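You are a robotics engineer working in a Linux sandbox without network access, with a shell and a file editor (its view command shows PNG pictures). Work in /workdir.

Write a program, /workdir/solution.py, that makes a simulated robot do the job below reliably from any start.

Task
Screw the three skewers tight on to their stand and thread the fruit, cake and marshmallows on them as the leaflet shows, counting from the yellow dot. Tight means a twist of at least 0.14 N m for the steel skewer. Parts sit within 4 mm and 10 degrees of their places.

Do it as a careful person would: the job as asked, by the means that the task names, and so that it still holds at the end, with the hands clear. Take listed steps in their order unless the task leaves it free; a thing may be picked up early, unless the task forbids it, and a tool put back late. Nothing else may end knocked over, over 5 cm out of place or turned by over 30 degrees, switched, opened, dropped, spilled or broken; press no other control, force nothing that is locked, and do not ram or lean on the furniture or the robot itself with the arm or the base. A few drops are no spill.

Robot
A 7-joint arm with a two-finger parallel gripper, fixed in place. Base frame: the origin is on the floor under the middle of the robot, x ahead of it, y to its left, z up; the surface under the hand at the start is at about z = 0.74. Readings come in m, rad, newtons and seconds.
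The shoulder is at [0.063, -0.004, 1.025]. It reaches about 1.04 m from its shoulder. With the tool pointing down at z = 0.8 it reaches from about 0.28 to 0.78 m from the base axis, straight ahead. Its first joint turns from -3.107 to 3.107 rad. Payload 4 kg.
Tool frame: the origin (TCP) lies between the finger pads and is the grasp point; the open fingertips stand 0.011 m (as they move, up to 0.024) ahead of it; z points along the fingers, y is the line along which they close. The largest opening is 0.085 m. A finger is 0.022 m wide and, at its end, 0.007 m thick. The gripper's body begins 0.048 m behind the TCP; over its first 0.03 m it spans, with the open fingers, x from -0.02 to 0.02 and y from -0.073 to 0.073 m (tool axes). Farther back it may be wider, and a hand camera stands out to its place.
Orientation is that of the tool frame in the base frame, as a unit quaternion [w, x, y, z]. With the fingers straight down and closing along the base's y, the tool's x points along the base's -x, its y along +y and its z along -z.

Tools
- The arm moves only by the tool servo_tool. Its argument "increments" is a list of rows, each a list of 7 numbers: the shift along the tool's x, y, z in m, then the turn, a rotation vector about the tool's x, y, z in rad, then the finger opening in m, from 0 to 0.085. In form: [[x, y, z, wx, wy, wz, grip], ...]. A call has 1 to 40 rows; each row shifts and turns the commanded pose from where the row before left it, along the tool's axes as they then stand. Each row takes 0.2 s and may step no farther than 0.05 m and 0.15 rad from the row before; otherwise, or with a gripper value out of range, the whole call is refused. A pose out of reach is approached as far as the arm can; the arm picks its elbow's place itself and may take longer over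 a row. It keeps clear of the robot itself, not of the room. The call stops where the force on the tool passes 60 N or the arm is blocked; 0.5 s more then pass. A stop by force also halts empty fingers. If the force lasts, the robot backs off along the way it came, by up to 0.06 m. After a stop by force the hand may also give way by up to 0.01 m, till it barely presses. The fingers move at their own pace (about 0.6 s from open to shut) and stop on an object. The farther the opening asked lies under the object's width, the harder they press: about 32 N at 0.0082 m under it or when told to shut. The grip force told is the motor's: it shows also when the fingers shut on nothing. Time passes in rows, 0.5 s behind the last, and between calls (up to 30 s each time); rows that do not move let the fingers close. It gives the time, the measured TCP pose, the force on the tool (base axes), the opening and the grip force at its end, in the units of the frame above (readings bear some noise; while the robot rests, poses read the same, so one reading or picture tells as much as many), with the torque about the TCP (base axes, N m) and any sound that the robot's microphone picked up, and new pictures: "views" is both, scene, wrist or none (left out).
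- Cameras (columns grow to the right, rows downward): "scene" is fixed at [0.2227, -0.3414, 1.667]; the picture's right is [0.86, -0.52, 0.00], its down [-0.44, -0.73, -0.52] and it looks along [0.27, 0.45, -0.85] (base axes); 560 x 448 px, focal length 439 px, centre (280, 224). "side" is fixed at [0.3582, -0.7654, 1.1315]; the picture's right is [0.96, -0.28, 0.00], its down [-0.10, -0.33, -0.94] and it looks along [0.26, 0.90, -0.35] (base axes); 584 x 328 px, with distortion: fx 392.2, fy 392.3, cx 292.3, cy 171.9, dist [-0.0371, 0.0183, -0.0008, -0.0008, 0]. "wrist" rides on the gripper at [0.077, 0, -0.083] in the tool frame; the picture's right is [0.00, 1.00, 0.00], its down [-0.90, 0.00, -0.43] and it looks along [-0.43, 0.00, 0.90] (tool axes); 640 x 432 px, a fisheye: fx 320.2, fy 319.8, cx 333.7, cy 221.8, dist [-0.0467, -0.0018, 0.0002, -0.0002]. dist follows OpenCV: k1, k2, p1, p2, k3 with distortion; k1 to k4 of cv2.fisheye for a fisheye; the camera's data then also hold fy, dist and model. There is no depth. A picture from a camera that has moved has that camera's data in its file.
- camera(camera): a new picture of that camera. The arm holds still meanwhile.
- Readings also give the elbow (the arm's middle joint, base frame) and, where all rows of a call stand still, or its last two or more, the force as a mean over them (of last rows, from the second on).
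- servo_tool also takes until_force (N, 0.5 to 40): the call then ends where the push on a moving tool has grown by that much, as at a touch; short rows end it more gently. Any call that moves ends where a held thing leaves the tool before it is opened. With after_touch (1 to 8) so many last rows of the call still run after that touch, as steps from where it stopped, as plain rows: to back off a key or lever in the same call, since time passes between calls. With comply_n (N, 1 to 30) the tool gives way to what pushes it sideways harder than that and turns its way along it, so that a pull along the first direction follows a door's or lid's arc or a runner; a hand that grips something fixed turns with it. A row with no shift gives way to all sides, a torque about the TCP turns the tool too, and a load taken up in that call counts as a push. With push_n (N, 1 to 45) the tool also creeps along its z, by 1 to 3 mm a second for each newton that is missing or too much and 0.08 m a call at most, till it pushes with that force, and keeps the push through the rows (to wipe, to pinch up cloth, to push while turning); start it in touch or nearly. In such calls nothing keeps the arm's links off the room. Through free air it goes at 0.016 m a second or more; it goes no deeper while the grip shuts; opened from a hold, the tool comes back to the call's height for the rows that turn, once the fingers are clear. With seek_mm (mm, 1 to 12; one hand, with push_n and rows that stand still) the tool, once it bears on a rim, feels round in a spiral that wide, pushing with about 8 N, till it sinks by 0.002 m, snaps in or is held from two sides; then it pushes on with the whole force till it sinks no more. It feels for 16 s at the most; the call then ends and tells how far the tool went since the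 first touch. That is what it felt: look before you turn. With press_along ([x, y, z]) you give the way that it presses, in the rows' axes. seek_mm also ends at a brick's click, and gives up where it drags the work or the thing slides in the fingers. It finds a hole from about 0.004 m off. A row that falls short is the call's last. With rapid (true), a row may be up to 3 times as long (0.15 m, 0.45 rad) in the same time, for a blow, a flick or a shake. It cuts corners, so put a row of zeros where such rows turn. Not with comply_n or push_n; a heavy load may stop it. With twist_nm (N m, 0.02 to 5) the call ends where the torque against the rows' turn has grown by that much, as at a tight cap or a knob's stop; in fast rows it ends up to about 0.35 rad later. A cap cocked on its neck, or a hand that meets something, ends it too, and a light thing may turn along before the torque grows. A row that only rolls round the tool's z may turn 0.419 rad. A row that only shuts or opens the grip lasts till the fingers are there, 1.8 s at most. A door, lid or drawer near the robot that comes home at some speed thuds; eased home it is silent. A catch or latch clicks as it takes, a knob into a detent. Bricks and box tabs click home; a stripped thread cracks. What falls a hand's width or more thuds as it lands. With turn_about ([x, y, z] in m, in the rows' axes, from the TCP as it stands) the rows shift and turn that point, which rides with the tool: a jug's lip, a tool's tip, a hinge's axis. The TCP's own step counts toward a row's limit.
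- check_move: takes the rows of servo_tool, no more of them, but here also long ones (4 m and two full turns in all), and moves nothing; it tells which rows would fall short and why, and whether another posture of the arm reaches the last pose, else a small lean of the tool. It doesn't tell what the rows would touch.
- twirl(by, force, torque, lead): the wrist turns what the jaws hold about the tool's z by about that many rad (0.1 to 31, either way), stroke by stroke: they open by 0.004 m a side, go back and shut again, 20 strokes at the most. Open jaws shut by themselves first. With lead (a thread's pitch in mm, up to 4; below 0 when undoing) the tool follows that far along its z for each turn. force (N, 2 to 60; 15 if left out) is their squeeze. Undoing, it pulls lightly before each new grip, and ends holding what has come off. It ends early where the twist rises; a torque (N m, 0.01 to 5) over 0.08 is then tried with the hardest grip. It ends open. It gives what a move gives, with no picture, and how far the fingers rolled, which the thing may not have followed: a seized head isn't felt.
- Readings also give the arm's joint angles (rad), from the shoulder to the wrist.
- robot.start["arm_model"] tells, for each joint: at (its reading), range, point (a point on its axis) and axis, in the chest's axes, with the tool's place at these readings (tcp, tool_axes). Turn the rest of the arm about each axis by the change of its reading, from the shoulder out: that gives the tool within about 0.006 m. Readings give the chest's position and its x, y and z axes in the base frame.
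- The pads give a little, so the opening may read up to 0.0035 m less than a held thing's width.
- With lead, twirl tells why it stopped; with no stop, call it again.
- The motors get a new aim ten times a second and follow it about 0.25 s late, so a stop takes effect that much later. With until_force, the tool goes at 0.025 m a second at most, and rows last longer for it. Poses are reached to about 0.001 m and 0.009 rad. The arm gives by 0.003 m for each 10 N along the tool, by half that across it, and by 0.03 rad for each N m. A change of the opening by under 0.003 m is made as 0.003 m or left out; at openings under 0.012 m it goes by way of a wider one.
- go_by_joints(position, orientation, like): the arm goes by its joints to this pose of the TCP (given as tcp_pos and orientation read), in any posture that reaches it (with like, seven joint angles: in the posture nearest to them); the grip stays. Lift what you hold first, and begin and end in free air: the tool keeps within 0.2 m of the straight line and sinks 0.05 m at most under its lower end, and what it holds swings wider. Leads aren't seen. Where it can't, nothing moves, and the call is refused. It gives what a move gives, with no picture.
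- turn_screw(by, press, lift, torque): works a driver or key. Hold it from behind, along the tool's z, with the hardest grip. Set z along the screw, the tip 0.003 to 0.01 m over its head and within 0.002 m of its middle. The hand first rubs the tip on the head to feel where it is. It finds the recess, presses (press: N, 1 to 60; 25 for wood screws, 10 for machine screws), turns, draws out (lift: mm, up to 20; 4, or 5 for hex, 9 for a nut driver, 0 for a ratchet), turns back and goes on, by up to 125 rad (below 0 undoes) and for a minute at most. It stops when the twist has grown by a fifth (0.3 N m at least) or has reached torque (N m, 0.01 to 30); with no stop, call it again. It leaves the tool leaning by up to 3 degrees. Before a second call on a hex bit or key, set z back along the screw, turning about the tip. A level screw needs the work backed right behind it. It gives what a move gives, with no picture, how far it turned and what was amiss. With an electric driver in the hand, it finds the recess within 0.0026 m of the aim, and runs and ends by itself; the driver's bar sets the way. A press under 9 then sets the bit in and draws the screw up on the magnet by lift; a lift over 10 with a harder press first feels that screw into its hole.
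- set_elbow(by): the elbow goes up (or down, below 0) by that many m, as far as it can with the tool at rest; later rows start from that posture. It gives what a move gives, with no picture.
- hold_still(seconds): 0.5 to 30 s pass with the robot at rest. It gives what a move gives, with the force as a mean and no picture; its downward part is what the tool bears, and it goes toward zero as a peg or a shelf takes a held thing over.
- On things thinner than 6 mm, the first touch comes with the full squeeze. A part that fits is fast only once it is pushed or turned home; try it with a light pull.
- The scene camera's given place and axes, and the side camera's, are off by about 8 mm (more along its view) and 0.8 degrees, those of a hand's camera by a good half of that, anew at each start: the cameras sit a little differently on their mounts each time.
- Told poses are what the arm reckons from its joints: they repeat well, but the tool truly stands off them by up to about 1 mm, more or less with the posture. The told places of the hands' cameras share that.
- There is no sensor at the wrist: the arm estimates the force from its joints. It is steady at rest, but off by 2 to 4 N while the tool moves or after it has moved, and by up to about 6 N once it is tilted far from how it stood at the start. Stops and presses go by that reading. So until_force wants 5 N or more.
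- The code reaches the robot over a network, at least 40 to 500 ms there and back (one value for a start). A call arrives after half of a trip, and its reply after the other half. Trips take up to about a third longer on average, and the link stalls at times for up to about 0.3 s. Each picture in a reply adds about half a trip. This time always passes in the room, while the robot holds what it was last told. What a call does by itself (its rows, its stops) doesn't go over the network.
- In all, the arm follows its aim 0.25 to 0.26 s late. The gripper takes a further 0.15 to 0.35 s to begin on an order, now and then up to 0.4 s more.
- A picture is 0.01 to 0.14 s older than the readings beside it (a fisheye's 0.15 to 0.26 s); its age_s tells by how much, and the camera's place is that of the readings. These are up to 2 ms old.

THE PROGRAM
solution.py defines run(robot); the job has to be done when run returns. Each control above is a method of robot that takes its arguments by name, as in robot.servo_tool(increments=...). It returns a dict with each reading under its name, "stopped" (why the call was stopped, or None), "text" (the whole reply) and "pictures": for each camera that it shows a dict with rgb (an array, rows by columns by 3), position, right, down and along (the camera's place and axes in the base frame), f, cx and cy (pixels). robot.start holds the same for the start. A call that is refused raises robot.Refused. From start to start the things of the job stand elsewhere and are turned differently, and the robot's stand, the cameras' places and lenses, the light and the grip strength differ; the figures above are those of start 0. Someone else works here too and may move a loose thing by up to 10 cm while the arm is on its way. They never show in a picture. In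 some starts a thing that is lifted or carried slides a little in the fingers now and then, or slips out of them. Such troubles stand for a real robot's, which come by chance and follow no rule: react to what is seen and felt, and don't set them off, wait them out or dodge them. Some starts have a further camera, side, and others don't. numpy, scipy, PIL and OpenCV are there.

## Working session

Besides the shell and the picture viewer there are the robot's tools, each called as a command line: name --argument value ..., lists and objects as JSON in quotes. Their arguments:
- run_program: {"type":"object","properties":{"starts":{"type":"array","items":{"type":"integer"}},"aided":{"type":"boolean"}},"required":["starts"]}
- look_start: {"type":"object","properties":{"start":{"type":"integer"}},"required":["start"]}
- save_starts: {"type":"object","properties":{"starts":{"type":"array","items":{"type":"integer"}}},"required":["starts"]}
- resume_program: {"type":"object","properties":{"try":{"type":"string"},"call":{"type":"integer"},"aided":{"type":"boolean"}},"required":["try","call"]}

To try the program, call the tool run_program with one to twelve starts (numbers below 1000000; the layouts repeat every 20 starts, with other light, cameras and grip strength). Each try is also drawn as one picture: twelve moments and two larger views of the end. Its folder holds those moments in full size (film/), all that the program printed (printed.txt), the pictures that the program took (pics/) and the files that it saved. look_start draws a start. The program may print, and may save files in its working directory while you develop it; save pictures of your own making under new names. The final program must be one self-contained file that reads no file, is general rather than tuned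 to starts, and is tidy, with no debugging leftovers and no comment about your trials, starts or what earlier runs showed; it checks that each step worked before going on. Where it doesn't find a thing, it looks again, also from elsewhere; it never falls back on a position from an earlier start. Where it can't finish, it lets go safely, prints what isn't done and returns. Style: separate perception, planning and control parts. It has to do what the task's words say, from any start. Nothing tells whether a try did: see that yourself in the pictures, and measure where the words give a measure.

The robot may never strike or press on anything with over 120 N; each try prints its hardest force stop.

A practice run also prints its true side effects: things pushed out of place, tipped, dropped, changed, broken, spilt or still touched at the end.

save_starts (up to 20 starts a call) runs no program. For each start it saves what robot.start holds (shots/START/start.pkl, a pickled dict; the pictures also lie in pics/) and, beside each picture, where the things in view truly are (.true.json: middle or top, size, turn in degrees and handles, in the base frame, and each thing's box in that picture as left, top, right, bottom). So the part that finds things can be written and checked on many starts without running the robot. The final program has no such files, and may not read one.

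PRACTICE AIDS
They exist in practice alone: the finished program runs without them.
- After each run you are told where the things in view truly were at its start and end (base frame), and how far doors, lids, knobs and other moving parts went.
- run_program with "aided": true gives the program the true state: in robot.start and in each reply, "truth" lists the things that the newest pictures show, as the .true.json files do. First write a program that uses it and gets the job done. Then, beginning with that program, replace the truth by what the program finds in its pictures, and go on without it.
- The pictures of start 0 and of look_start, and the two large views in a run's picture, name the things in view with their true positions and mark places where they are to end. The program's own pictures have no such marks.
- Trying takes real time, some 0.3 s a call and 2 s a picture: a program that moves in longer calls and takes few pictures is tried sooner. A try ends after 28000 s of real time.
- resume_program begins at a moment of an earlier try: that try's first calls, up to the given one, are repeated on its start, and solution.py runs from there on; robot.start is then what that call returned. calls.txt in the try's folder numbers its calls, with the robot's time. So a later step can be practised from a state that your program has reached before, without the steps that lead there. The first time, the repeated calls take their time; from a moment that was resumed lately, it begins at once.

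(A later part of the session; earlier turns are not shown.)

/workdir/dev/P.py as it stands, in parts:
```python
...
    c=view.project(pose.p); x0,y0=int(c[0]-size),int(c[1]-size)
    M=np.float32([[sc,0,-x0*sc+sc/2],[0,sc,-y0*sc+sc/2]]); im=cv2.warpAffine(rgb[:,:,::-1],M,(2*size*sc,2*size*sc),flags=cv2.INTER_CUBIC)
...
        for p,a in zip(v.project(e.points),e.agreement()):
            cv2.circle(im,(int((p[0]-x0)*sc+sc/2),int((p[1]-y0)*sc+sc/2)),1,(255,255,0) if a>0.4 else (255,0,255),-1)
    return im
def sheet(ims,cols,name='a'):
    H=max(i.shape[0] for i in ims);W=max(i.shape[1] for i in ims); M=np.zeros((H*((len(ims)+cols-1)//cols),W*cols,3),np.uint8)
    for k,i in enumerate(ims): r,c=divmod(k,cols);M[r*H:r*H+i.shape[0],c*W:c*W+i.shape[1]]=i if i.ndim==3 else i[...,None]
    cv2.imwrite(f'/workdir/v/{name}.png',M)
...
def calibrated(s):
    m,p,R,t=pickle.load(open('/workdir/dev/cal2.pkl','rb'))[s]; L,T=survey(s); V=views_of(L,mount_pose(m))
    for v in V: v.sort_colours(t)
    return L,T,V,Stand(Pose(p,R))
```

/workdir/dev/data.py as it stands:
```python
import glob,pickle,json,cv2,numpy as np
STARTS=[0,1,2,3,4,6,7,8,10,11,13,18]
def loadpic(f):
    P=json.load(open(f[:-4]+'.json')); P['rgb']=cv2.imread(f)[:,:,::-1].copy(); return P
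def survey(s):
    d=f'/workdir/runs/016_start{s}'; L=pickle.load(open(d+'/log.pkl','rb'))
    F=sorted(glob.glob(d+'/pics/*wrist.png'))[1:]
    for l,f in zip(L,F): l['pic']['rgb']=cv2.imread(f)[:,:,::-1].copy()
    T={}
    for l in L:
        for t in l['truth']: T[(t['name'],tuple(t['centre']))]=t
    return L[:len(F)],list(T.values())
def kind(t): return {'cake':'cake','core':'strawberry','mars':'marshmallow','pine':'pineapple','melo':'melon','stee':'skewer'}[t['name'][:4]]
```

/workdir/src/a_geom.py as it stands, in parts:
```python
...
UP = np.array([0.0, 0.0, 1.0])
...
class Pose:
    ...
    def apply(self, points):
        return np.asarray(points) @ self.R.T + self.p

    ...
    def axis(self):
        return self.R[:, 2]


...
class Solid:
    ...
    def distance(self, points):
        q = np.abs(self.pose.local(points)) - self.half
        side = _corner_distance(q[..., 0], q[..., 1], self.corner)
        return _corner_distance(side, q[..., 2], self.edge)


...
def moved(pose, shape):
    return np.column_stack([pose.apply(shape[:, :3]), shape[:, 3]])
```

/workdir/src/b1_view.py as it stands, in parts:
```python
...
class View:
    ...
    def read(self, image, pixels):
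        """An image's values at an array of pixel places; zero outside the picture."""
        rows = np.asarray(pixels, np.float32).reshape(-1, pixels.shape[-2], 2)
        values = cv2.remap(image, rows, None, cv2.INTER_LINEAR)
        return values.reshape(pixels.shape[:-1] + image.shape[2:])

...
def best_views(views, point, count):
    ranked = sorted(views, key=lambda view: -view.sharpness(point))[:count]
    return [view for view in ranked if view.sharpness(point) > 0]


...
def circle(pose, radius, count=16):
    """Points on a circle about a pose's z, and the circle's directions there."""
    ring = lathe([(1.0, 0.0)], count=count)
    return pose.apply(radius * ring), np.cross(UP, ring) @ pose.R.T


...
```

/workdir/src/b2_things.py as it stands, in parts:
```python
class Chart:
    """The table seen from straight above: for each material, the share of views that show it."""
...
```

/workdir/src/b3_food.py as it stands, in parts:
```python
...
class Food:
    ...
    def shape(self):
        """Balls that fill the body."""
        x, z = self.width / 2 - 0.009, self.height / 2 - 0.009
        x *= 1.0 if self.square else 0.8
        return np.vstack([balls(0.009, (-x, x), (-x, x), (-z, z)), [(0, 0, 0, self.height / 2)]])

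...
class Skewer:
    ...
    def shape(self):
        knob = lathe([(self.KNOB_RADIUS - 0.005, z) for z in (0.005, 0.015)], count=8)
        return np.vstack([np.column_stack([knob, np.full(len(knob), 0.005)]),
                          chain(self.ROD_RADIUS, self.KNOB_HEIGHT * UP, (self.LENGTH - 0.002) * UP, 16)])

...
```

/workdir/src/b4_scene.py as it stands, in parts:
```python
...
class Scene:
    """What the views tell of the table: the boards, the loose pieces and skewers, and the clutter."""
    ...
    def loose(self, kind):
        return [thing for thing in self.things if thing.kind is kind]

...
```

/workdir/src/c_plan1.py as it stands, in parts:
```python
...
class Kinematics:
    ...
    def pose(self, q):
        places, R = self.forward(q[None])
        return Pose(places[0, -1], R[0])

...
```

```bash
cd /workdir; cat src/c_plan2.py; cat dev/t18.py dev/P.py dev/x0.py dev/mkx.sh
```

```text
PAD_HALF = 0.011
CAMERA_PLACE = np.array([0.077, 0.0, -0.083])


@dataclass
class Grips:
    """A family of tool poses that grip a kind of thing, in the thing's own frame."""
    p: np.ndarray
    R: np.ndarray
    leans: np.ndarray       # from the thing's axis; not a number where the grip only serves to move it
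    contacts: np.ndarray    # points that the pads may bear on, the best one first
    width: float
    closed: float
    cost: float = 0.0


def spins_of(kind):
    return np.arange(0, 2 * np.pi, np.pi / 2 if kind.square else np.pi / 12)


def round_the_axis(kind):
    """Tool axes that close across a thing's axis, and how far each leans from that axis."""
    degrees = np.arange(-170, 190, 10) if kind.has_top else np.arange(-80, 100, 10)
    spins, leans = (grid.ravel() for grid in np.meshgrid(spins_of(kind), np.radians(degrees)))
    return tool_axes(spins, leans), leans


def rod_grips():
    """Grips across a skewer's rod; only those next to the knob can set it on a stud."""
    R, leans = round_the_axis(SKEWER)
    for station in (0.039, 0.060, 0.085, 0.110):
        usable = (station < 0.05) & (leans > 1.0) & (leans < 1.6)
        yield Grips(station * UP - (fingertip(0.0) - 0.0055) * R[..., 2], R, np.where(usable, leans, np.nan),
                    station * UP[None], 2 * SKEWER.ROD_RADIUS, 0.0, 25 * (station - 0.039))


def food_grips(food):
    """Grips on a piece's sides, with the pads above its foot, and grips on its two ends."""
    R, leans = round_the_axis(food)
    middle, tip = np.mean(food.belly) * UP, fingertip(food.width)
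    p = middle - (tip - PAD_HALF) * R[..., 2]
    usable = (leans >= 0) & (leans < 1.6)
    corner = (p + R @ (-PAD_HALF, 0, tip))[:, 2]
    p[:, 2] += usable * np.maximum(0.003 - food.height / 2 - corner, 0)
    aside = np.array([-0.004, 0.004]) * food.square
    contacts = np.vstack([middle, balls(0, aside, aside, np.linspace(min(food.belly), max(food.belly), 7))[1:-1, :3]])
    contacts[1:, 2] = middle[2] + 0.7 * (contacts[1:, 2] - middle[2])
    yield Grips(p, R, np.where(usable, leans, np.nan), contacts, food.width, food.width - food.squeeze)

    ends = np.array([[[0, 0, 1], [side, 0, 0], [0, side, 0]] for side in (1.0, -1.0)])
    R = (about(2, np.arange(0, 2 * np.pi, np.pi / 12))[:, None] @ ends).reshape(-1, 3, 3)
    contacts = np.vstack([np.zeros(3), lathe([(0.004, 0.0)], count=8)])
    yield Grips(-(fingertip(food.height) - PAD_HALF) * R[..., 2], R, np.full(len(R), np.nan),
                contacts, food.height, food.height - food.squeeze, 0.5)


@cache
def grips_of(kind):
    return list(rod_grips() if kind is SKEWER else food_grips(kind))


def squared_up(kind, pose, hint):
    """The same place for a round thing, with its x toward the hint."""
    return pose if kind.square else Pose(pose.p, frame_along(pose.axis, hint))


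def either_way_up(kind, pose):
    pose = squared_up(kind, pose, UP if abs(pose.axis[2]) < 0.98 else (1.0, 0.0, 0.0))
    return [pose] if kind.has_top else [pose, Pose(pose.p, pose.R @ about(1, np.pi))]


def crowding(room, least, wanted):
    """The cost of a gap: nothing from the wanted one on, and endless under the least."""
    return np.where(room < least, np.inf, 2 * np.maximum((wanted - room) / (wanted - least), 0) ** 2)


def ahead(R):
    """The level direction in which a hand faces."""
    return unit((R[..., 0] + R[..., 2]) * (1, 1, 0))


def cheapest(bounds, work_out):
    """The cheapest plan of several, given a bound under each one's cost; None if none will do."""
    best = None
    for index in np.argsort(bounds):
        if bounds[index] >= (best.cost if best else np.inf):
            break
        plan = work_out(index)
        if plan and plan.cost < (best.cost if best else np.inf):
            best = plan
    return best


@dataclass
class Plan:
    """The arm goes by its joints to the first pose, in the posture, and straight on to the others."""
    poses: list
    posture: np.ndarray
    cost: float
    opening: float = 0.0
    closed: float = 0.0
    thing: Thing = None     # what is gripped or put down
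    hold: Pose = None       # its pose in the tool's frame


class Planner:
    """Chooses where the hand goes to look, to grip, to put down, to thread and to tighten."""

    HOVER = 0.08
    REGRIP_COST = 5.0
    STROKE = 0.6

    def __init__(self, router):
        self.router, self.kinematics = router, router.kinematics
        self.random = np.random.default_rng(0)
        self.whim = 0.0     # raised after a setback, so that the next plan may be another one

    def bounds(self, p, R):
        strain, q = self.kinematics.ease(p, R)
        return strain + self.whim * self.random.random(strain.shape), q

    def viewpoint(self, camera, azimuth, lean):
        """A pose that brings the camera to a place, or as near it as the arm's reach allows."""
        R = tool_axes(azimuth, lean)
        outward = unit(np.multiply(camera, (1, 1, 0)))
        shifts = np.arange(-0.2, 0.1, 0.02)
        p = camera - R @ CAMERA_PLACE + shifts[:, None] * outward
        strain, q = self.kinematics.ease(p[:, None], R[None, None])
        best = np.argmin(strain + 40 * np.abs(shifts))
        return Plan([Pose(p[best], R)], q[best, 0], strain[best])

    def passage(self, p, R, q, opening, solids):
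        """The cost of the hand's body and the arm's links passing along a path."""
        steps = np.linspace(0, len(p) - 1, 6 * len(p) - 5)
        places = np.column_stack([np.interp(steps, np.arange(len(p)), p[:, k]) for k in range(3)])
        body = tool_gap(places, R[np.round(steps).astype(int)], body_balls(opening), solids, 0.016)
        return crowding(body.min(), 0.005, 0.016) + crowding(self.router.link_gaps(q, solids).min(), 0.01, 0.03)

    def grasp(self, scene, things, number, joints, inertia=0.15, regrip=True):
        """The best grip on one of the things, for taking it to a stud or else to a clearing."""
        kind = things[0].kind
        onward = cache(partial(self.onward_cost, scene, kind, number))
        options, bounds = [], []
        for thing, grips in itertools.product(things, grips_of(kind)):
            for frame in either_way_up(kind, thing.pose):
                p, R = frame.apply(grips.p), frame.R @ grips.R
                keep = np.flatnonzero((R[:, 2, 2] < -0.25) & (np.abs(R[:, 2, 1]) < 0.4))
                p, R = p[keep], R[keep]
                path = np.stack([p + self.HOVER * unit(UP - R[:, 2, 1:2] * R[..., 1]), p], 1)
                strain, q = self.bounds(path, R[:, None])
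                later = [np.inf if np.isnan(lean) else onward(lean) for lean in grips.leans[keep]]
                bounds += list(strain + grips.cost + 6 * R[:, 2, 1] ** 2
                               + np.minimum(later, self.REGRIP_COST + 1 + R[:, 2, 2] if regrip else np.inf)
                               + inertia * np.abs(q[:, 0] - joints).max(-1))
                options += [(thing, frame, grips, *option) for option in zip(path, R, q)]
        return cheapest(bounds, lambda k: self.fit_fingers(scene, bounds[k], *options[k]))

    def onward_cost(self, scene, kind, number, lean):
        """The cost of bringing a thing to its stud when it is gripped at this lean."""
        grips = grips_of(kind)[0]
        index = np.flatnonzero(grips.leans == lean)[0]
        plan = self.delivery(scene, Thing(kind, Pose(grips.p[index], grips.R[index]).inverse()), number)
        best_lean = 1.2 if kind is SKEWER else 0.7
        return plan.cost + 2 * (lean - best_lean) ** 2 if plan else np.inf

    def fit_fingers(self, scene, cost, thing, frame, grips, path, R, q):
        """Finds the opening and the height at which a grip's fingers have room."""
        foot = frame.apply(thing.kind.points)[:, 2].min()
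        under = [solid for solid in scene.supports() if solid.pose.p[2] + solid.half[2] < foot + 0.003]
        beside = scene.supports()[len(under):] + scene.obstacles(thing)
        own = thing.solids() if thing.kind is SKEWER else []
        lifts = np.arange(0, 0.011, 0.001)
        p = path[1] + lifts[:, None] * unit(path[0] - path[1])
        contacts = (frame.apply(grips.contacts) - p[:, None]) @ R
        depth = np.minimum(fingertip(grips.closed) - contacts[..., 2], PAD_HALF - np.abs(contacts[..., 0]))
        costs = np.where(depth.max(1) > 0.0029, 250 * np.maximum(0.005 - depth[:, 0], 0) + 30 * lifts, np.inf)
        costs += crowding(tool_gap(p, R, pad_balls(grips.closed), under + own[:1], 0.003), 0.0015, 0.0028)
        openings = grips.width + np.array([0.015, 0.011, 0.008, 0.006])
        costs = costs + [
            crowding(tool_gap(p, R, pad_balls(opening), beside, 0.006), 0.0012, 0.005)
            + crowding(tool_gap(p, R, pad_balls(opening), under, 0.003), 0.0015, 0.0016) + narrow
            for opening, narrow in zip(openings, (0.0, 0.15, 0.5, 1.2))]
        wide, high = np.unravel_index(np.argmin(costs), costs.shape)
        if np.isinf(costs[wide, high]):
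            return None
        path = path + p[high] - path[1]
        cost += costs[wide, high] + self.passage(path, np.array([R, R]), q, openings[wide], under + beside + own)
        poses = [Pose(place, R) for place in path]
        return Plan(poses, q[0], cost, openings[wide], grips.closed, thing, poses[1].inverse() @ frame)

    def delivery(self, scene, held, number, joints=None):
        """Poses that bring the held thing before its stud, over it, and down to its place."""
        kind, hold, stand = held.kind, held.pose, scene.stand
        if kind is SKEWER:
            goal, rise, width, drops = stand.seat(number, 0.004), 0.03, 2 * SKEWER.ROD_RADIUS, [0.0]
        else:
            goal, width, drops = stand.place_of(number, None, kind), kind.width, [0.002, 0.005, 0.009, 0.014]
            rise = SKEWER.LENGTH + 0.008 - stand.filled(number)
        if abs(hold.axis[1]) > 0.3:
            return None
        options = list(itertools.product(spins_of(kind), (0.06, 0.03), drops))
        spins, backs, drops = np.array(options).T
        R = goal.R @ about(2, spins) @ hold.R.T
        p = goal.p - R @ hold.p
        path = np.stack([p + (rise + 0.01) * UP - backs[:, None] * ahead(R), p + rise * UP,
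                         p + drops[:, None] * UP], 1)
        bounds, q = self.bounds(path, R[:, None])
        bounds += 80 * drops + 15 * (0.06 - backs) + 0.3 * (1 - ahead(R)[:, 0])
        if joints is not None:
            bounds += 0.3 * np.abs(q[:, 0] - joints).max(-1)
        solids, opening = scene.solids(), width + 0.014
        fingers = np.vstack([pad_balls(width), pad_balls(opening)])

        def work_out(k):
            low = np.linspace(path[k, 1], path[k, 2], 8)
            cost = (bounds[k] + crowding(tool_gap(low, R[k], fingers, solids, 0.004).min(), 0.001, 0.004)
                    + crowding(tool_gap(np.linspace(*path[k, :2], 4), R[k], moved(hold, kind.shape()),
                                        solids, 0.005).min(), 0.003, 0.005))
            if np.isfinite(cost):
                cost += self.passage(path[k], np.array([R[k]] * 3), q[k], opening, solids)
            return Plan([Pose(place, R[k]) for place in path[k]], q[k, 0], cost, opening)

        return cheapest(bounds, work_out)

    def put_down(self, scene, held, width, number):
        """Poses that lay the held thing in a clearing, if possible so that it can be taken as it must."""
        kind = held.kind
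        hold = squared_up(kind, held.pose, (0.0, 0.0, 1.0))
        downs = [heading(spin) * np.cos(kind.slope) + UP * np.sin(kind.slope) for spin in spins_of(kind)]
        downs += [] if kind is SKEWER else [-UP] + [UP] * (not kind.has_top)
        rests = np.array([about(2, azimuth) @ frame_along(-down).T
                          for down in downs for azimuth in np.arange(0, 2 * np.pi, np.pi / 8)])
        rests = rests[((rests @ hold.R.T)[:, 2, 2] < -0.4) & (np.abs((rests @ hold.R.T)[:, 2, 1]) < 0.2)]
        if not len(rests):
            return None
        middle = kind.shape()[:, :3].mean(0)
        places = np.array([(*place, 0.0) for place in scene.clearings()])
        rests, places = np.repeat(rests, len(places), 0), np.tile(places, (len(rests), 1))
        places -= rests @ middle
        places[:, 2] = scene.level - (rests[:, 2] @ kind.points.T).min(1)
        R = rests @ hold.R.T
        p = places - R @ hold.p
        path = np.stack([p + self.HOVER * UP, p + 0.001 * UP], 1)
        bounds, q = self.bounds(path, R[:, None])
        bounds += 1.5 * (np.abs(rests[:, 2, 2]) < 0.9) + 1 + R[:, 2, 2] + 20 * R[:, 2, 1] ** 2
        opening, solids = width + 0.012, scene.solids()
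        low = np.vstack([pad_balls(width), pad_balls(opening), moved(hold, kind.shape())])
        regrips = iter(range(12))

        def work_out(k):
            lift = max(0.0015 - tool_gap(path[k, 1], R[k], pad_balls(width), solids[:1]), 0.0)
            path[k] += lift * UP
            cost = (bounds[k] + 300 * lift + self.passage(path[k], np.array([R[k]] * 2), q[k], opening, solids)
                    + crowding(tool_gap(path[k, 1], R[k], low, solids[1:], 0.025), 0.008, 0.025))
            thing = Thing(kind, Pose(places[k], rests[k]))
            if np.isfinite(cost) and number is not None:
                if next(regrips, None) is None:
                    return None
                regrip = self.grasp(scene, [thing], number, q[k, 0], regrip=False)
                cost += max(regrip.cost - 2.5, 0) if regrip else 10
            return Plan([Pose(place, R[k]) for place in path[k]], q[k, 0], cost, opening, thing=thing)

        return cheapest(bounds, work_out)

    def over_rod(self, stand, number):
        """Poses straight over a standing skewer and down round the top of its rod."""
        foot = stand.seat(number).p
        R = tool_axes(np.arctan2(foot[1], foot[0]), 0.0)
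        path = foot + np.outer(SKEWER.LENGTH + np.array([0.045, -0.023]), UP)
        strain, q = self.kinematics.ease(path, R[None])
        return Plan([Pose(place, R) for place in path], q[0], strain, 0.03)

    def at_knob(self, scene, number, joints=None):
        """Poses before a skewer's knob, round it, and round it at the end of a tightening stroke."""
        azimuths, leans = (grid.ravel() for grid in np.meshgrid(np.radians(np.arange(-90, 130, 10)), (0.96, 1.1)))
        R = tool_axes(azimuths[:, None] - self.STROKE * np.array([0, 0, 0.5, 1]), leans[:, None])
        path = scene.stand.seat(number, 0.0035).p - R @ (-PAD_HALF, 0, fingertip(2 * SKEWER.KNOB_RADIUS))
        path[:, 0] -= 0.07 * R[:, 0, :, 2]
        bounds, q = self.bounds(path, R)
        bounds += 2 * (leans - 0.96) + 0.3 * (1 - np.cos(azimuths - self.STROKE / 2))
        if joints is not None:
            bounds += np.abs(q[:, 0] - joints).max(-1)
        opening, solids = 0.045, scene.solids()

        def work_out(k):
            fingers = tool_gap(path[k], R[k], pad_balls(opening), scene.obstacles(), 0.006).min()
            cost = bounds[k] + crowding(fingers, 0.003, 0.006) + self.passage(path[k], R[k], q[k], opening, solids)
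            return Plan([Pose(*pose) for pose in zip(path[k], R[k])], q[k, 0], cost, opening)

        return cheapest(bounds, work_out)


exec(open('/workdir/dev/P.py').read())
import time
RECIPE=(("cake","strawberry","marshmallow","pineapple","melon"),("pineapple","cake","melon","marshmallow","strawberry"),("melon","marshmallow","cake","strawberry","pineapple"))
def desc(pl):
    R=pl.poses[-1].R; return 'az%4.0f lean%3.0f cost %.1f'%(np.degrees(np.arctan2(*ahead(R)[1::-1])),np.degrees(np.arccos(-R[2,2])),pl.cost)
for s in ([int(a) for a in sys.argv[1:]] or STARTS):
    L,T,V,st=calibrated(s); sc=Scene(st,V[:8],{k:3 for k in [SKEWER,*FOODS.values()]})
    kin=Kinematics(pickle.load(open(f'/workdir/shots/{s}/start.pkl','rb'))); P=Planner(Router(kin)); q=kin.readings
    print('START',s,st.pose.p.round(2)); tot=time.time()
    for kind_,n in [(SKEWER,k) for k in range(3)]+[(FOODS[RECIPE[k][l]],k) for l in range(5) for k in range(3)]:
        t0=time.time(); msg=''; show=False
        for tries in range(3):
            g=P.grasp(sc,sc.loose(kind_),n,q)
            if g is None: msg+=' NO GRASP '+str([t.pose.p.round(3) for t in sc.loose(kind_)]); show=True; sc.things.remove(sc.loose(kind_)[0]); break
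            sc.things.remove(g.thing); held=Thing(kind_,g.hold); d=P.delivery(sc,held,n)
            msg+=' | %s tilt%3.0f '%(g.thing.pose.p[:2].round(2),np.degrees(np.arccos(g.thing.pose.axis[2])))+desc(g)+' op%.0f'%(g.opening*1000); show|=g.cost>3
            if d and d.cost<3: msg+=' -> '+desc(d); q=d.posture; break
            pd=P.put_down(sc,held,g.closed,n); show=True
            if pd is None: msg+=' NO PUTDOWN'; break
            msg+=' stage %s tilt%3.0f '%(pd.thing.pose.p[:2].round(2),np.degrees(np.arccos(pd.thing.pose.axis[2])))+desc(pd); sc.things.append(pd.thing)
        if kind_ is SKEWER:
            st.bare[n]=False; k=P.at_knob(sc,n); msg+=' knob '+(desc(k) if k else 'NONE'); show|=k is None or k.cost>2
        else: st.stacks[n].append(kind_)
        if show or len(sys.argv)==2: print('  ',kind_.name[:5],n,'%.1fs'%(time.time()-t0),msg)
    print('   total',round(time.time()-tot))
import glob,sys
sys.path.insert(0,'/workdir/dev')
for _f in sorted(glob.glob('/workdir/src/[a-e]*.py')): exec(compile(open(_f).read(),_f,'exec'))
from data import *
def views_of(L,mount=Pose(np.zeros(3))): return [View(l['pic'],Pose(l['p'],l['R']),l['w'],mount) for l in L if l['cam']=='wrist']
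def draw(rgb,view,model,pose,size=60,sc=4,reach=2):
    c=view.project(pose.p); x0,y0=int(c[0]-size),int(c[1]-size)
    M=np.float32([[sc,0,-x0*sc+sc/2],[0,sc,-y0*sc+sc/2]]); im=cv2.warpAffine(rgb[:,:,::-1],M,(2*size*sc,2*size*sc),flags=cv2.INTER_CUBIC)
    for v,e in match_edges(model,pose,[view],reach):
        for p,a in zip(v.project(e.points),e.agreement()):
            cv2.circle(im,(int((p[0]-x0)*sc+sc/2),int((p[1]-y0)*sc+sc/2)),1,(255,255,0) if a>0.4 else (255,0,255),-1)
    return im
def sheet(ims,cols,name='a'):
    H=max(i.shape[0] for i in ims);W=max(i.shape[1] for i in ims); M=np.zeros((H*((len(ims)+cols-1)//cols),W*cols,3),np.uint8)
    for k,i in enumerate(ims): r,c=divmod(k,cols);M[r*H:r*H+i.shape[0],c*W:c*W+i.shape[1]]=i if i.ndim==3 else i[...,None]
    cv2.imwrite(f'/workdir/v/{name}.png',M)
def tint_of(V): return table_tint(V,0.74)
def calibrated(s):
    m,p,R,t=pickle.load(open('/workdir/dev/cal2.pkl','rb'))[s]; L,T=survey(s); V=views_of(L,mount_pose(m))
    for v in V: v.sort_colours(t)
    return L,T,V,Stand(Pose(p,R))
import pickle
def brief(r): return ' | '.join(l for l in r['text'].split('\n') if not l.startswith(('chest','joint','elbow','orient')))
LOG=[]
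def pic(A,cam='wrist',name=None):
    r=A.robot.camera(camera=cam); P=r['pictures'][cam]
    LOG.append(dict(name=name,cam=cam,pic=P,p=A.pose.p,R=A.pose.R,truth=r.get('truth'),w=A.width)); return r
def save(): pickle.dump(LOG,open('log.pkl','wb'))
TABLE=[Solid(Pose(np.array([0.75,0,0.69])),(0.5,1.2,0.05+0.03)),Solid(Pose(np.array([1.05,0,0.85])),(0.2,1.2,0.15))]
def go(A,p,R,solids=None,load=np.zeros((0,4))):
    p=np.array(p,float); c,q=A.kinematics.ease(p,R); s=A.travel(Pose(p,R),q,TABLE if solids is None else solids,load)
    print('go',p.round(3),'strain',c.round(2),q.round(2),A.reply['t'],(A.pose.p-p).round(4),s)
def mv(A,p=None,R=None,**k):
    s=A.slide(Pose(A.pose.p if p is None else np.array(p,float),A.pose.R if R is None else R),**k)
    if s: print('  slide:',s)
    return A.reply
#!/bin/bash
cd /workdir; cat src/[a-e]*.py dev/x0.py dev/$1 > solution.py; python3 -m py_compile solution.py
```

```bash
cd /workdir; cat dev/data.py dev/e10.py dev/e11.py dev/e8.py dev/e7.py dev/e9.py
```

```text
import glob,pickle,json,cv2,numpy as np
STARTS=[0,1,2,3,4,6,7,8,10,11,13,18]
def loadpic(f):
    P=json.load(open(f[:-4]+'.json')); P['rgb']=cv2.imread(f)[:,:,::-1].copy(); return P
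def survey(s):
    d=f'/workdir/runs/016_start{s}'; L=pickle.load(open(d+'/log.pkl','rb'))
    F=sorted(glob.glob(d+'/pics/*wrist.png'))[1:]
    for l,f in zip(L,F): l['pic']['rgb']=cv2.imread(f)[:,:,::-1].copy()
    T={}
    for l in L:
        for t in l['truth']: T[(t['name'],tuple(t['centre']))]=t
    return L[:len(F)],list(T.values())
def kind(t): return {'cake':'cake','core':'strawberry','mars':'marshmallow','pine':'pineapple','melo':'melon','stee':'skewer'}[t['name'][:4]]
def near(A,name,p):
    T=[t for t in A.robot.camera(camera='side')['truth']+A.robot.camera(camera='wrist')['truth'] if name in t['name']]
    return min(T,key=lambda t:np.linalg.norm(np.array(t['centre'])-p))
def st(A): return A.reply['grip_width'],A.reply['gripper_force'],A.reply['force'],A.reply['stopped']
def run(robot):
    A=Arm(robot); rod=np.array([0.586,0.150,0])
    sol=TABLE+[cylinder([*rod[:2],0.75],[*rod[:2],0.925],0.018)]
    mv(A,A.pose.p-0.04*A.pose.axis); mv(A,A.pose.p+[-0.02,0,0.18])
    top=0.776
    for name,p,az,lean,op,h,drop in [('pine',[0.722,-0.044,0.75],41,50,0.030,0.020,0.002),('cake',[0.498,0.257,0.753],-52,40,0.0268,0.026,0.008),('melon',[0.491,-0.125,0.751],-17,30,0.030,0.022,0.002),('marsh',[0.762,0.425,0.753],30,30,0.0275,0.026,0.002),('straw',[0.698,0.253,0.754],0,30,0.0295,0.028,0.002)]:
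        p=np.array(p); R=tool_axes(np.radians(az),np.radians(lean)); 
        low=(R@[-0.011,0,0.0235])[2]; g=p-R@[0,0,0.012]; g[2]=max(g[2],0.743-low); off=R.T@(p-g)
        A.set_opening(0.045); go(A,g+[0,0,0.08],R,sol); pic(A); mv(A,g,R); pic(A)
        A.set_opening(op+0.006); A.set_opening(op); print(name,'off',off.round(4),st(A)); A.wait(1); print(st(A)); pic(A)
        mv(A,g+[0,0,0.08],R,step=0.01); print('lifted',st(A)); pic(A)
        t=near(A,name,A.pose.p); print(t['centre'],t['yaw'],t['tilt'],A.pose.local(t['centre']).round(4))
        R=tool_axes(0,np.radians(lean)); load=np.array([[*off,0.024]])
        go(A,rod+[-0.07,0,0.95]-R@off,R,sol,load); pic(A)
        t=near(A,name,A.pose.p); off=A.pose.local(t['centre']); print(t['centre'],t['yaw'],t['tilt'],off.round(4))
        mv(A,rod+[0,0,0.925+h/2]-R@off,R); mv(A,rod+[0,0,0.925+h/2]-R@off,R); pic(A)
        mv(A,rod+[0,0,top+h/2+drop]-R@off,R,step=0.005,until_force=6); print('down',st(A)); pic(A)
        t=near(A,name,A.pose.p); print(t['centre'],t['yaw'],t['tilt'],A.pose.local(t['centre']).round(4))
        r=A.set_opening(0.045); print(brief(r)[-80:]); pic(A); mv(A,A.pose.p-0.035*A.pose.axis); mv(A,A.pose.p+[-0.05,0,0.12]); pic(A)
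        t=near(A,name,rod+[0,0,top]); print('END',t['centre'],t['yaw'],t['tilt'],t['foot_top_z']); top+=h
    pic(A,'side'); save()
def campose(c,az,lean):
    R=tool_axes(az,np.radians(lean)); return np.array(c)-R@[0.077,0,-0.083],R
def run(robot):
    A=Arm(robot)
    sol=[TABLE[0],Solid(Pose(np.array([1.02,0,0.85])),(0.2,1.2,0.16))]
    T=robot.start['truth']; C=np.array([t['centre'] for t in T]); y0=(C[:,1].min()+C[:,1].max())/2
    s=np.sign(A.pose.p[1])
    V=[((x,s*y,1.11),0.6*np.arctan2(s*y,x),l) for x,y,l in [(0.50,0.48,22),(0.50,0.16,22),(0.50,-0.16,22),(0.50,-0.48,22),(0.68,-0.44,25),(0.73,-0.15,20),(0.73,0.15,20),(0.68,0.44,25)]]
    V+=[((0.60,y0+0.12,1.00),-1.2,25),((0.50,y0,0.98),0,42),((0.60,y0-0.12,1.00),1.2,25),((0.66,y0,1.0),0,5)]
    for c,az,l in V:
        go(A,*campose(c,az,l),sol); pic(A)
    pic(A,'scene')
    for l in LOG: l['pic']={k:v for k,v in l['pic'].items() if k!='rgb'}
    save()
def tell(A,tag,n=16):
    T=[]
    for i in range(n): r=A.wait(0.5); T.append(r['wrist_torque'])
    T=np.array(T)
    t=[t for t in A.robot.camera(camera='side')['truth'] if 'skewer' in t['name']]
    x=A.pose.R[:,0] if abs(A.pose.R[2,2])>0.99 else A.pose.R[:,2]
    print(tag,'az %.1f'%np.degrees(np.arctan2(x[1],x[0])),T.mean(0).round(2),T.std(0).round(2),r['mean force'],r['grip_width'],r['gripper_force'],[(a['centre'],a['yaw']) for a in t])
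def run(robot):
    A=Arm(robot); A.opening=0.0127
    rod=np.array([0.586,0.150])
    mv(A,A.pose.p+[0,0,0.07])
    sol=TABLE+[cylinder([*rod[:2],0.75],[*rod[:2],0.925],0.003)]
    R=tool_axes(-0.3,np.radians(55)); p=np.array([*rod,0.7595])-R@[-0.011,0,0.0235]
    A.set_opening(0.045)
    go(A,p-0.02*R[:,2]+[0,0,0.03],R,sol); mv(A,p-0.02*R[:,2],R); mv(A,p,R); pic(A); pic(A,'side'); tell(A,'at')
    A.set_opening(0); tell(A,'shut')
    for k in range(9):
        T=turn([0,0,-0.08]); c=np.array([*rod,0.77])
        r=mv(A,c+T@(A.pose.p-c),T@A.pose.R); print(brief(r)[-60:]); tell(A,'knob')
    pic(A);pic(A,'side')
    A.set_opening(0.045); tell(A,'open')
    save()
def tell(A,tag):
    r=A.wait(0.6); t=[t for t in A.robot.camera(camera='side')['truth'] if 'skewer' in t['name']]
    x=A.pose.R[:,0] if abs(A.pose.R[2,2])>0.99 else A.pose.R[:,2]
    print(tag,'az %.1f'%np.degrees(np.arctan2(x[1],x[0])),r['wrist_torque'],r['mean force'],r['grip_width'],r['gripper_force'],[(a['centre'],a['yaw']) for a in t],[l for l in r['text'].split('\n') if 'sound' in l or 'hear' in l])
def run(robot):
    A=Arm(robot); A.opening=0.0127
    print(A.joints)
    A.servo([[0,0,0,0,0,-0.4,A.opening]]*7); print(A.joints)
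    tell(A,'open')
    for k in range(3):
        A.servo([[0,0,0,0,0,0.1,A.opening]]); tell(A,'free')
    A.set_opening(0); tell(A,'shut')
    for k in range(10):
        A.servo([[0,0,0,0,0,0.08,A.opening]]); tell(A,'turn')
    A.set_opening(0.02); tell(A,'open')
    rod=np.array([0.586,0.150])
    mv(A,A.pose.p+[0,0,0.07])
    sol=TABLE+[cylinder([*rod[:2],0.75],[*rod[:2],0.925],0.003)]
    R=tool_axes(0.5,np.radians(50)); p=np.array([*rod,0.770])-0.008*R[:,2]
    A.set_opening(0.05)
    go(A,p-0.08*R[:,2],R,sol); mv(A,p,R); pic(A); pic(A,'side'); tell(A,'at')
    A.set_opening(0); tell(A,'shut')
    for k in range(14):
        T=turn([0,0,-0.05]); c=np.array([*rod,0.77])
        mv(A,c+T@(A.pose.p-c),T@A.pose.R); tell(A,'knob')
    pic(A);pic(A,'side')
    A.set_opening(0.05); tell(A,'open')
    save()
def tell(A,tag,look=True):
    r=A.reply
    t=[t for t in A.robot.camera(camera='side')['truth'] if 'skewer' in t['name']] if look else []
    x=A.pose.R[:,0] if abs(A.pose.R[2,2])>0.99 else A.pose.R[:,2]
    print(tag,'az %.1f'%np.degrees(np.arctan2(x[1],x[0])),r['tcp_pos'],r['wrist_torque'],r['force'],r['grip_width'],r['gripper_force'],[(a['centre'],a['yaw']) for a in t],(r['stopped'] or '')[:70])
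def swing(A,c,by,n,**k):
    a=A.pose.R.T@UP
    return A.servo([[0,0,0,*(a*by/n),A.opening]]*n,turn_about=[float(v) for v in A.pose.local(c)],**k)
def run(robot):
    A=Arm(robot); A.opening=0.0127
    rod=np.array([0.586,0.150]); c=np.array([*rod,0.77])
    A.set_opening(0); A.wait(0.5); tell(A,'rod',0)
    for k in range(5):
        A.servo([[0,0,0.001,0,0,0,0]]*3); tell(A,'push',0)
    A.set_opening(0.0127)
    mv(A,A.pose.p+[0,0,0.07])
    sol=TABLE+[cylinder([*rod[:2],0.75],[*rod[:2],0.925],0.003)]
    R=tool_axes(-0.3,np.radians(55)); p=np.array([*rod,0.7595])-R@[-0.011,0,0.0235]
    A.set_opening(0.045)
    go(A,p-0.02*R[:,2]+[0,0,0.03],R,sol); mv(A,p-0.02*R[:,2],R); mv(A,p,R); tell(A,'at')
    swing(A,c,-0.6,20,twist_nm=0.15); tell(A,'free twist',0)
    for k in range(3):
        swing(A,c,wrap(-0.3-np.arctan2(A.pose.R[1,2],A.pose.R[0,2])),8); tell(A,'back',0)
        A.set_opening(0); tell(A,'shut',0)
        swing(A,c,-0.6,20,twist_nm=[0.2,0.3,0.45][k]); tell(A,'twist')
        A.set_opening(0.045); tell(A,'open',0)
    save()
```

```bash
cd /workdir; (timeout 560 python3 dev/t18.py 1 2 3 4 6 7 > /tmp/t18a.txt 2>&1 &) ; timeout 560 python3 dev/t18.py 8 10 11 13 18 > /tmp/t18b.txt 2>&1; sleep 15; cat /tmp/t18a.txt /tmp/t18b.txt | cut -c1-260
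```

```text
START 1 [ 0.58 -0.1   0.74]
   skewe 2 0.2s  NO GRASP [array([ 0.706, -0.579,  0.756])] knob az  -4 lean 55 cost 0.7
   straw 1 2.6s  | [0.64 0.04] tilt101 az -66 lean 17 cost 6.6 op46 stage [ 0.37 -0.37] tilt101 az -45 lean  9 cost 1.5 | [ 0.37 -0.37] tilt101 az -45 lean 31 cost 2.2 op46 -> az  30 lean 70 cost 1.0
   total 15
START 2 [0.58 0.2  0.74]
   skewe 2 0.6s  | [ 0.76 -0.07] tilt 95 az  43 lean 15 cost 5.7 op20 stage [ 0.43 -0.32] tilt 95 az -45 lean 15 cost 1.5 | [ 0.43 -0.32] tilt 95 az -45 lean 25 cost 0.8 op20 -> az -30 lean 70 cost 0.4 knob az  36 lean 55 cost 0.9
   straw 1 0.5s  | [0.64 0.66] tilt101 az  44 lean 46 cost 6.6 op43 stage [0.39 0.55] tilt101 az  56 lean 11 cost 2.3 | [0.39 0.55] tilt101 az 157 lean 31 cost 1.9 op46 -> az -15 lean 70 cost 0.5
   total 13
START 3 [0.59 0.05 0.74]
   skewe 2 1.1s  | [ 0.79 -0.21] tilt 97 az -71 lean 15 cost 8.0 op16 stage [ 0.38 -0.3 ] tilt 95 az -45 lean  5 cost 1.5 | [ 0.38 -0.3 ] tilt 95 az -45 lean 25 cost 0.9 op20 -> az  45 lean 70 cost 0.5 knob az  26 lean 55 cost 0.9
   pinea 1 0.6s  | [ 0.53 -0.38] tilt  0 az -25 lean 40 cost 3.2 op46 -> az   0 lean 40 cost 2.6
   cake 1 0.5s  | [0.47 0.19] tilt  0 az 111 lean 40 cost 3.2 op43 -> az   0 lean 40 cost 1.7
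   total 17
START 4 [0.64 0.15 0.74]
   skewe 2 1.3s  NO GRASP [array([ 0.742, -0.148,  0.755])] knob az   6 lean 55 cost 0.4
   cake 2 0.2s  | [0.71 0.29] tilt 90 az 108 lean  0 cost 6.7 op39 -> az  90 lean 90 cost 2.3
   total 13
START 6 [0.58 0.15 0.74]
   skewe 2 0.2s  | [ 0.7  -0.08] tilt 95 az   7 lean 21 cost 4.2 op20 -> az -30 lean 80 cost 0.4 knob az  36 lean 55 cost 1.4
   total 13
START 7 [0.59 0.05 0.74]
   pinea 1 0.6s  | [ 0.57 -0.29] tilt  0 az -49 lean 40 cost 3.2 op46 -> az  -0 lean 40 cost 2.6
   cake 1 1.7s  | [0.75 0.23] tilt 90 az 161 lean 40 cost 4.6 op43 stage [ 0.42 -0.49] tilt  0 az -45 lean 50 cost 0.4 | [ 0.42 -0.49] tilt  0 az -45 lean 40 cost 2.1 op43 -> az  -0 lean 40 cost 1.6
   cake 2 0.2s  | [0.49 0.35] tilt 90 az  22 lean 20 cost 3.1 op43 -> az  90 lean 70 cost 2.2
   total 15
START 8 [ 0.59 -0.    0.74]
   pinea 1 0.8s  | [ 0.77 -0.42] tilt  0 az -20 lean 40 cost 3.7 op46 -> az  -0 lean 40 cost 3.0
   pinea 2 0.2s  | [ 0.62 -0.16] tilt 28 az  71 lean 24 cost 3.0 op46 -> az -90 lean 50 cost 1.4
   total 14
START 10 [ 0.59 -0.2   0.74]
   skewe 1 0.1s  | [ 0.39 -0.49] tilt 95 az -56 lean 15 cost 4.6 op20 -> az  15 lean 80 cost 0.3 knob az  -4 lean 55 cost 0.7
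   skewe 2 2.0s  | [ 0.7  -0.59] tilt 90 az -38 lean 50 cost 7.3 op20 stage [0.42 0.31] tilt 95 az  45 lean 45 cost 2.8 | [0.42 0.31] tilt 95 az  45 lean 25 cost 0.6 op20 -> az   0 lean 70 cost 0.2 knob az -14 lean 55 cost 0.7
   total 14
START 11 [ 0.59 -0.    0.74]
   skewe 2 0.2s  | [0.68 0.09] tilt 95 az -22 lean 38 cost 5.8 op11 -> az  30 lean 60 cost 0.4 knob az  16 lean 55 cost 0.8
   pinea 1 23.1s  | [ 0.77 -0.27] tilt  0 az -32 lean 30 cost 4.2 op46 stage [0.38 0.36] tilt  0 az  45 lean 30 cost 1.7 | [0.38 0.36] tilt  0 az  45 lean 30 cost 4.4 op46 stage [0.38 0.36] tilt  0 az  45 lean 30 cost 1.7 | [0.38 0.36] tilt  0 az  45 lean 30 c
   cake 1 0.6s  | [0.55 0.4 ] tilt  0 az  73 lean 40 cost 3.5 op43 -> az   0 lean 40 cost 2.2
   cake 2 0.4s  | [0.71 0.39] tilt  0 az  -3 lean 30 cost 4.2 op43 -> az   0 lean 30 cost 0.6
   melon 0 0.2s  | [ 0.64 -0.31] tilt 90 az  -5 lean 18 cost 3.1 op42 -> az -30 lean 80 cost 0.5
   total 39
START 13 [ 0.58 -0.1   0.74]
   total 13
START 18 [0.58 0.2  0.74]
   marsh 1 0.3s  | [0.68 0.62] tilt 90 az -14 lean 42 cost 3.5 op44 -> az  -0 lean 50 cost 0.5
   total 12
```

```bash
cd /workdir; cat > dev/t19.py <<'EOF'
exec(open('/workdir/dev/P.py').read())
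ims=[]
for s,p in [(1,(0.706,-0.579)),(4,(0.742,-0.148))]:
    L,T,V,st=calibrated(s); sc=Scene(st,V[:8],{k:3 for k in [SKEWER,*FOODS.values()]})
    t=min(sc.loose(SKEWER),key=lambda t:np.linalg.norm(t.pose.p[:2]-p)); print(s,t.pose.p.round(3),t.pose.axis.round(2),t.score)
    v=best_views(V[:8],t.pose.p,1)[0]; i=V.index(v)
    ims.append(draw(L[i]['pic']['rgb'],v,SKEWER,t.pose,size=150,sc=2))
    print([ (b.pose.p.round(3),np.round(b.half,3)) for b in sc.boards])
    print([ (round(float(sc.clutter.distance(t.pose.apply(z*UP)[None])[0]),3)) for z in (0,.04,.08,.12,.16)])
    f=np.clip(sc.clutter.field*1500,0,255).astype(np.uint8); f=cv2.cvtColor(f,cv2.COLOR_GRAY2BGR)
    for th in sc.things:
        for b in moved(th.pose,th.kind.shape()): cv2.circle(f,tuple(((b[:2]-Chart.CORNER)/Chart.CELL).astype(int)[::-1].tolist()),max(1,int(b[3]/Chart.CELL)),(0,0,255),-1)
    ims.append(f[::-1,::-1])
sheet(ims,2)
EOF
python3 dev/t19.py
```

```text
1 [ 0.706 -0.579  0.756] [ 0.32  0.94 -0.09] 1.316424562069762
[(array([ 0.589, -0.376,  0.746]), array([0.067, 0.102, 0.006])), (array([0.621, 0.175, 0.746]), array([0.097, 0.101, 0.006]))]
[0.174, 0.163, 0.159, 0.162, 0.124]
4 [ 0.742 -0.148  0.755] [-0.93 -0.36 -0.01] 1.022073014026685
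[(array([ 0.64 , -0.125,  0.746]), array([0.068, 0.101, 0.006])), (array([0.702, 0.426, 0.746]), array([0.096, 0.1  , 0.006]))]
[0.146, 0.183, 0.221, 0.26, 0.299]
```

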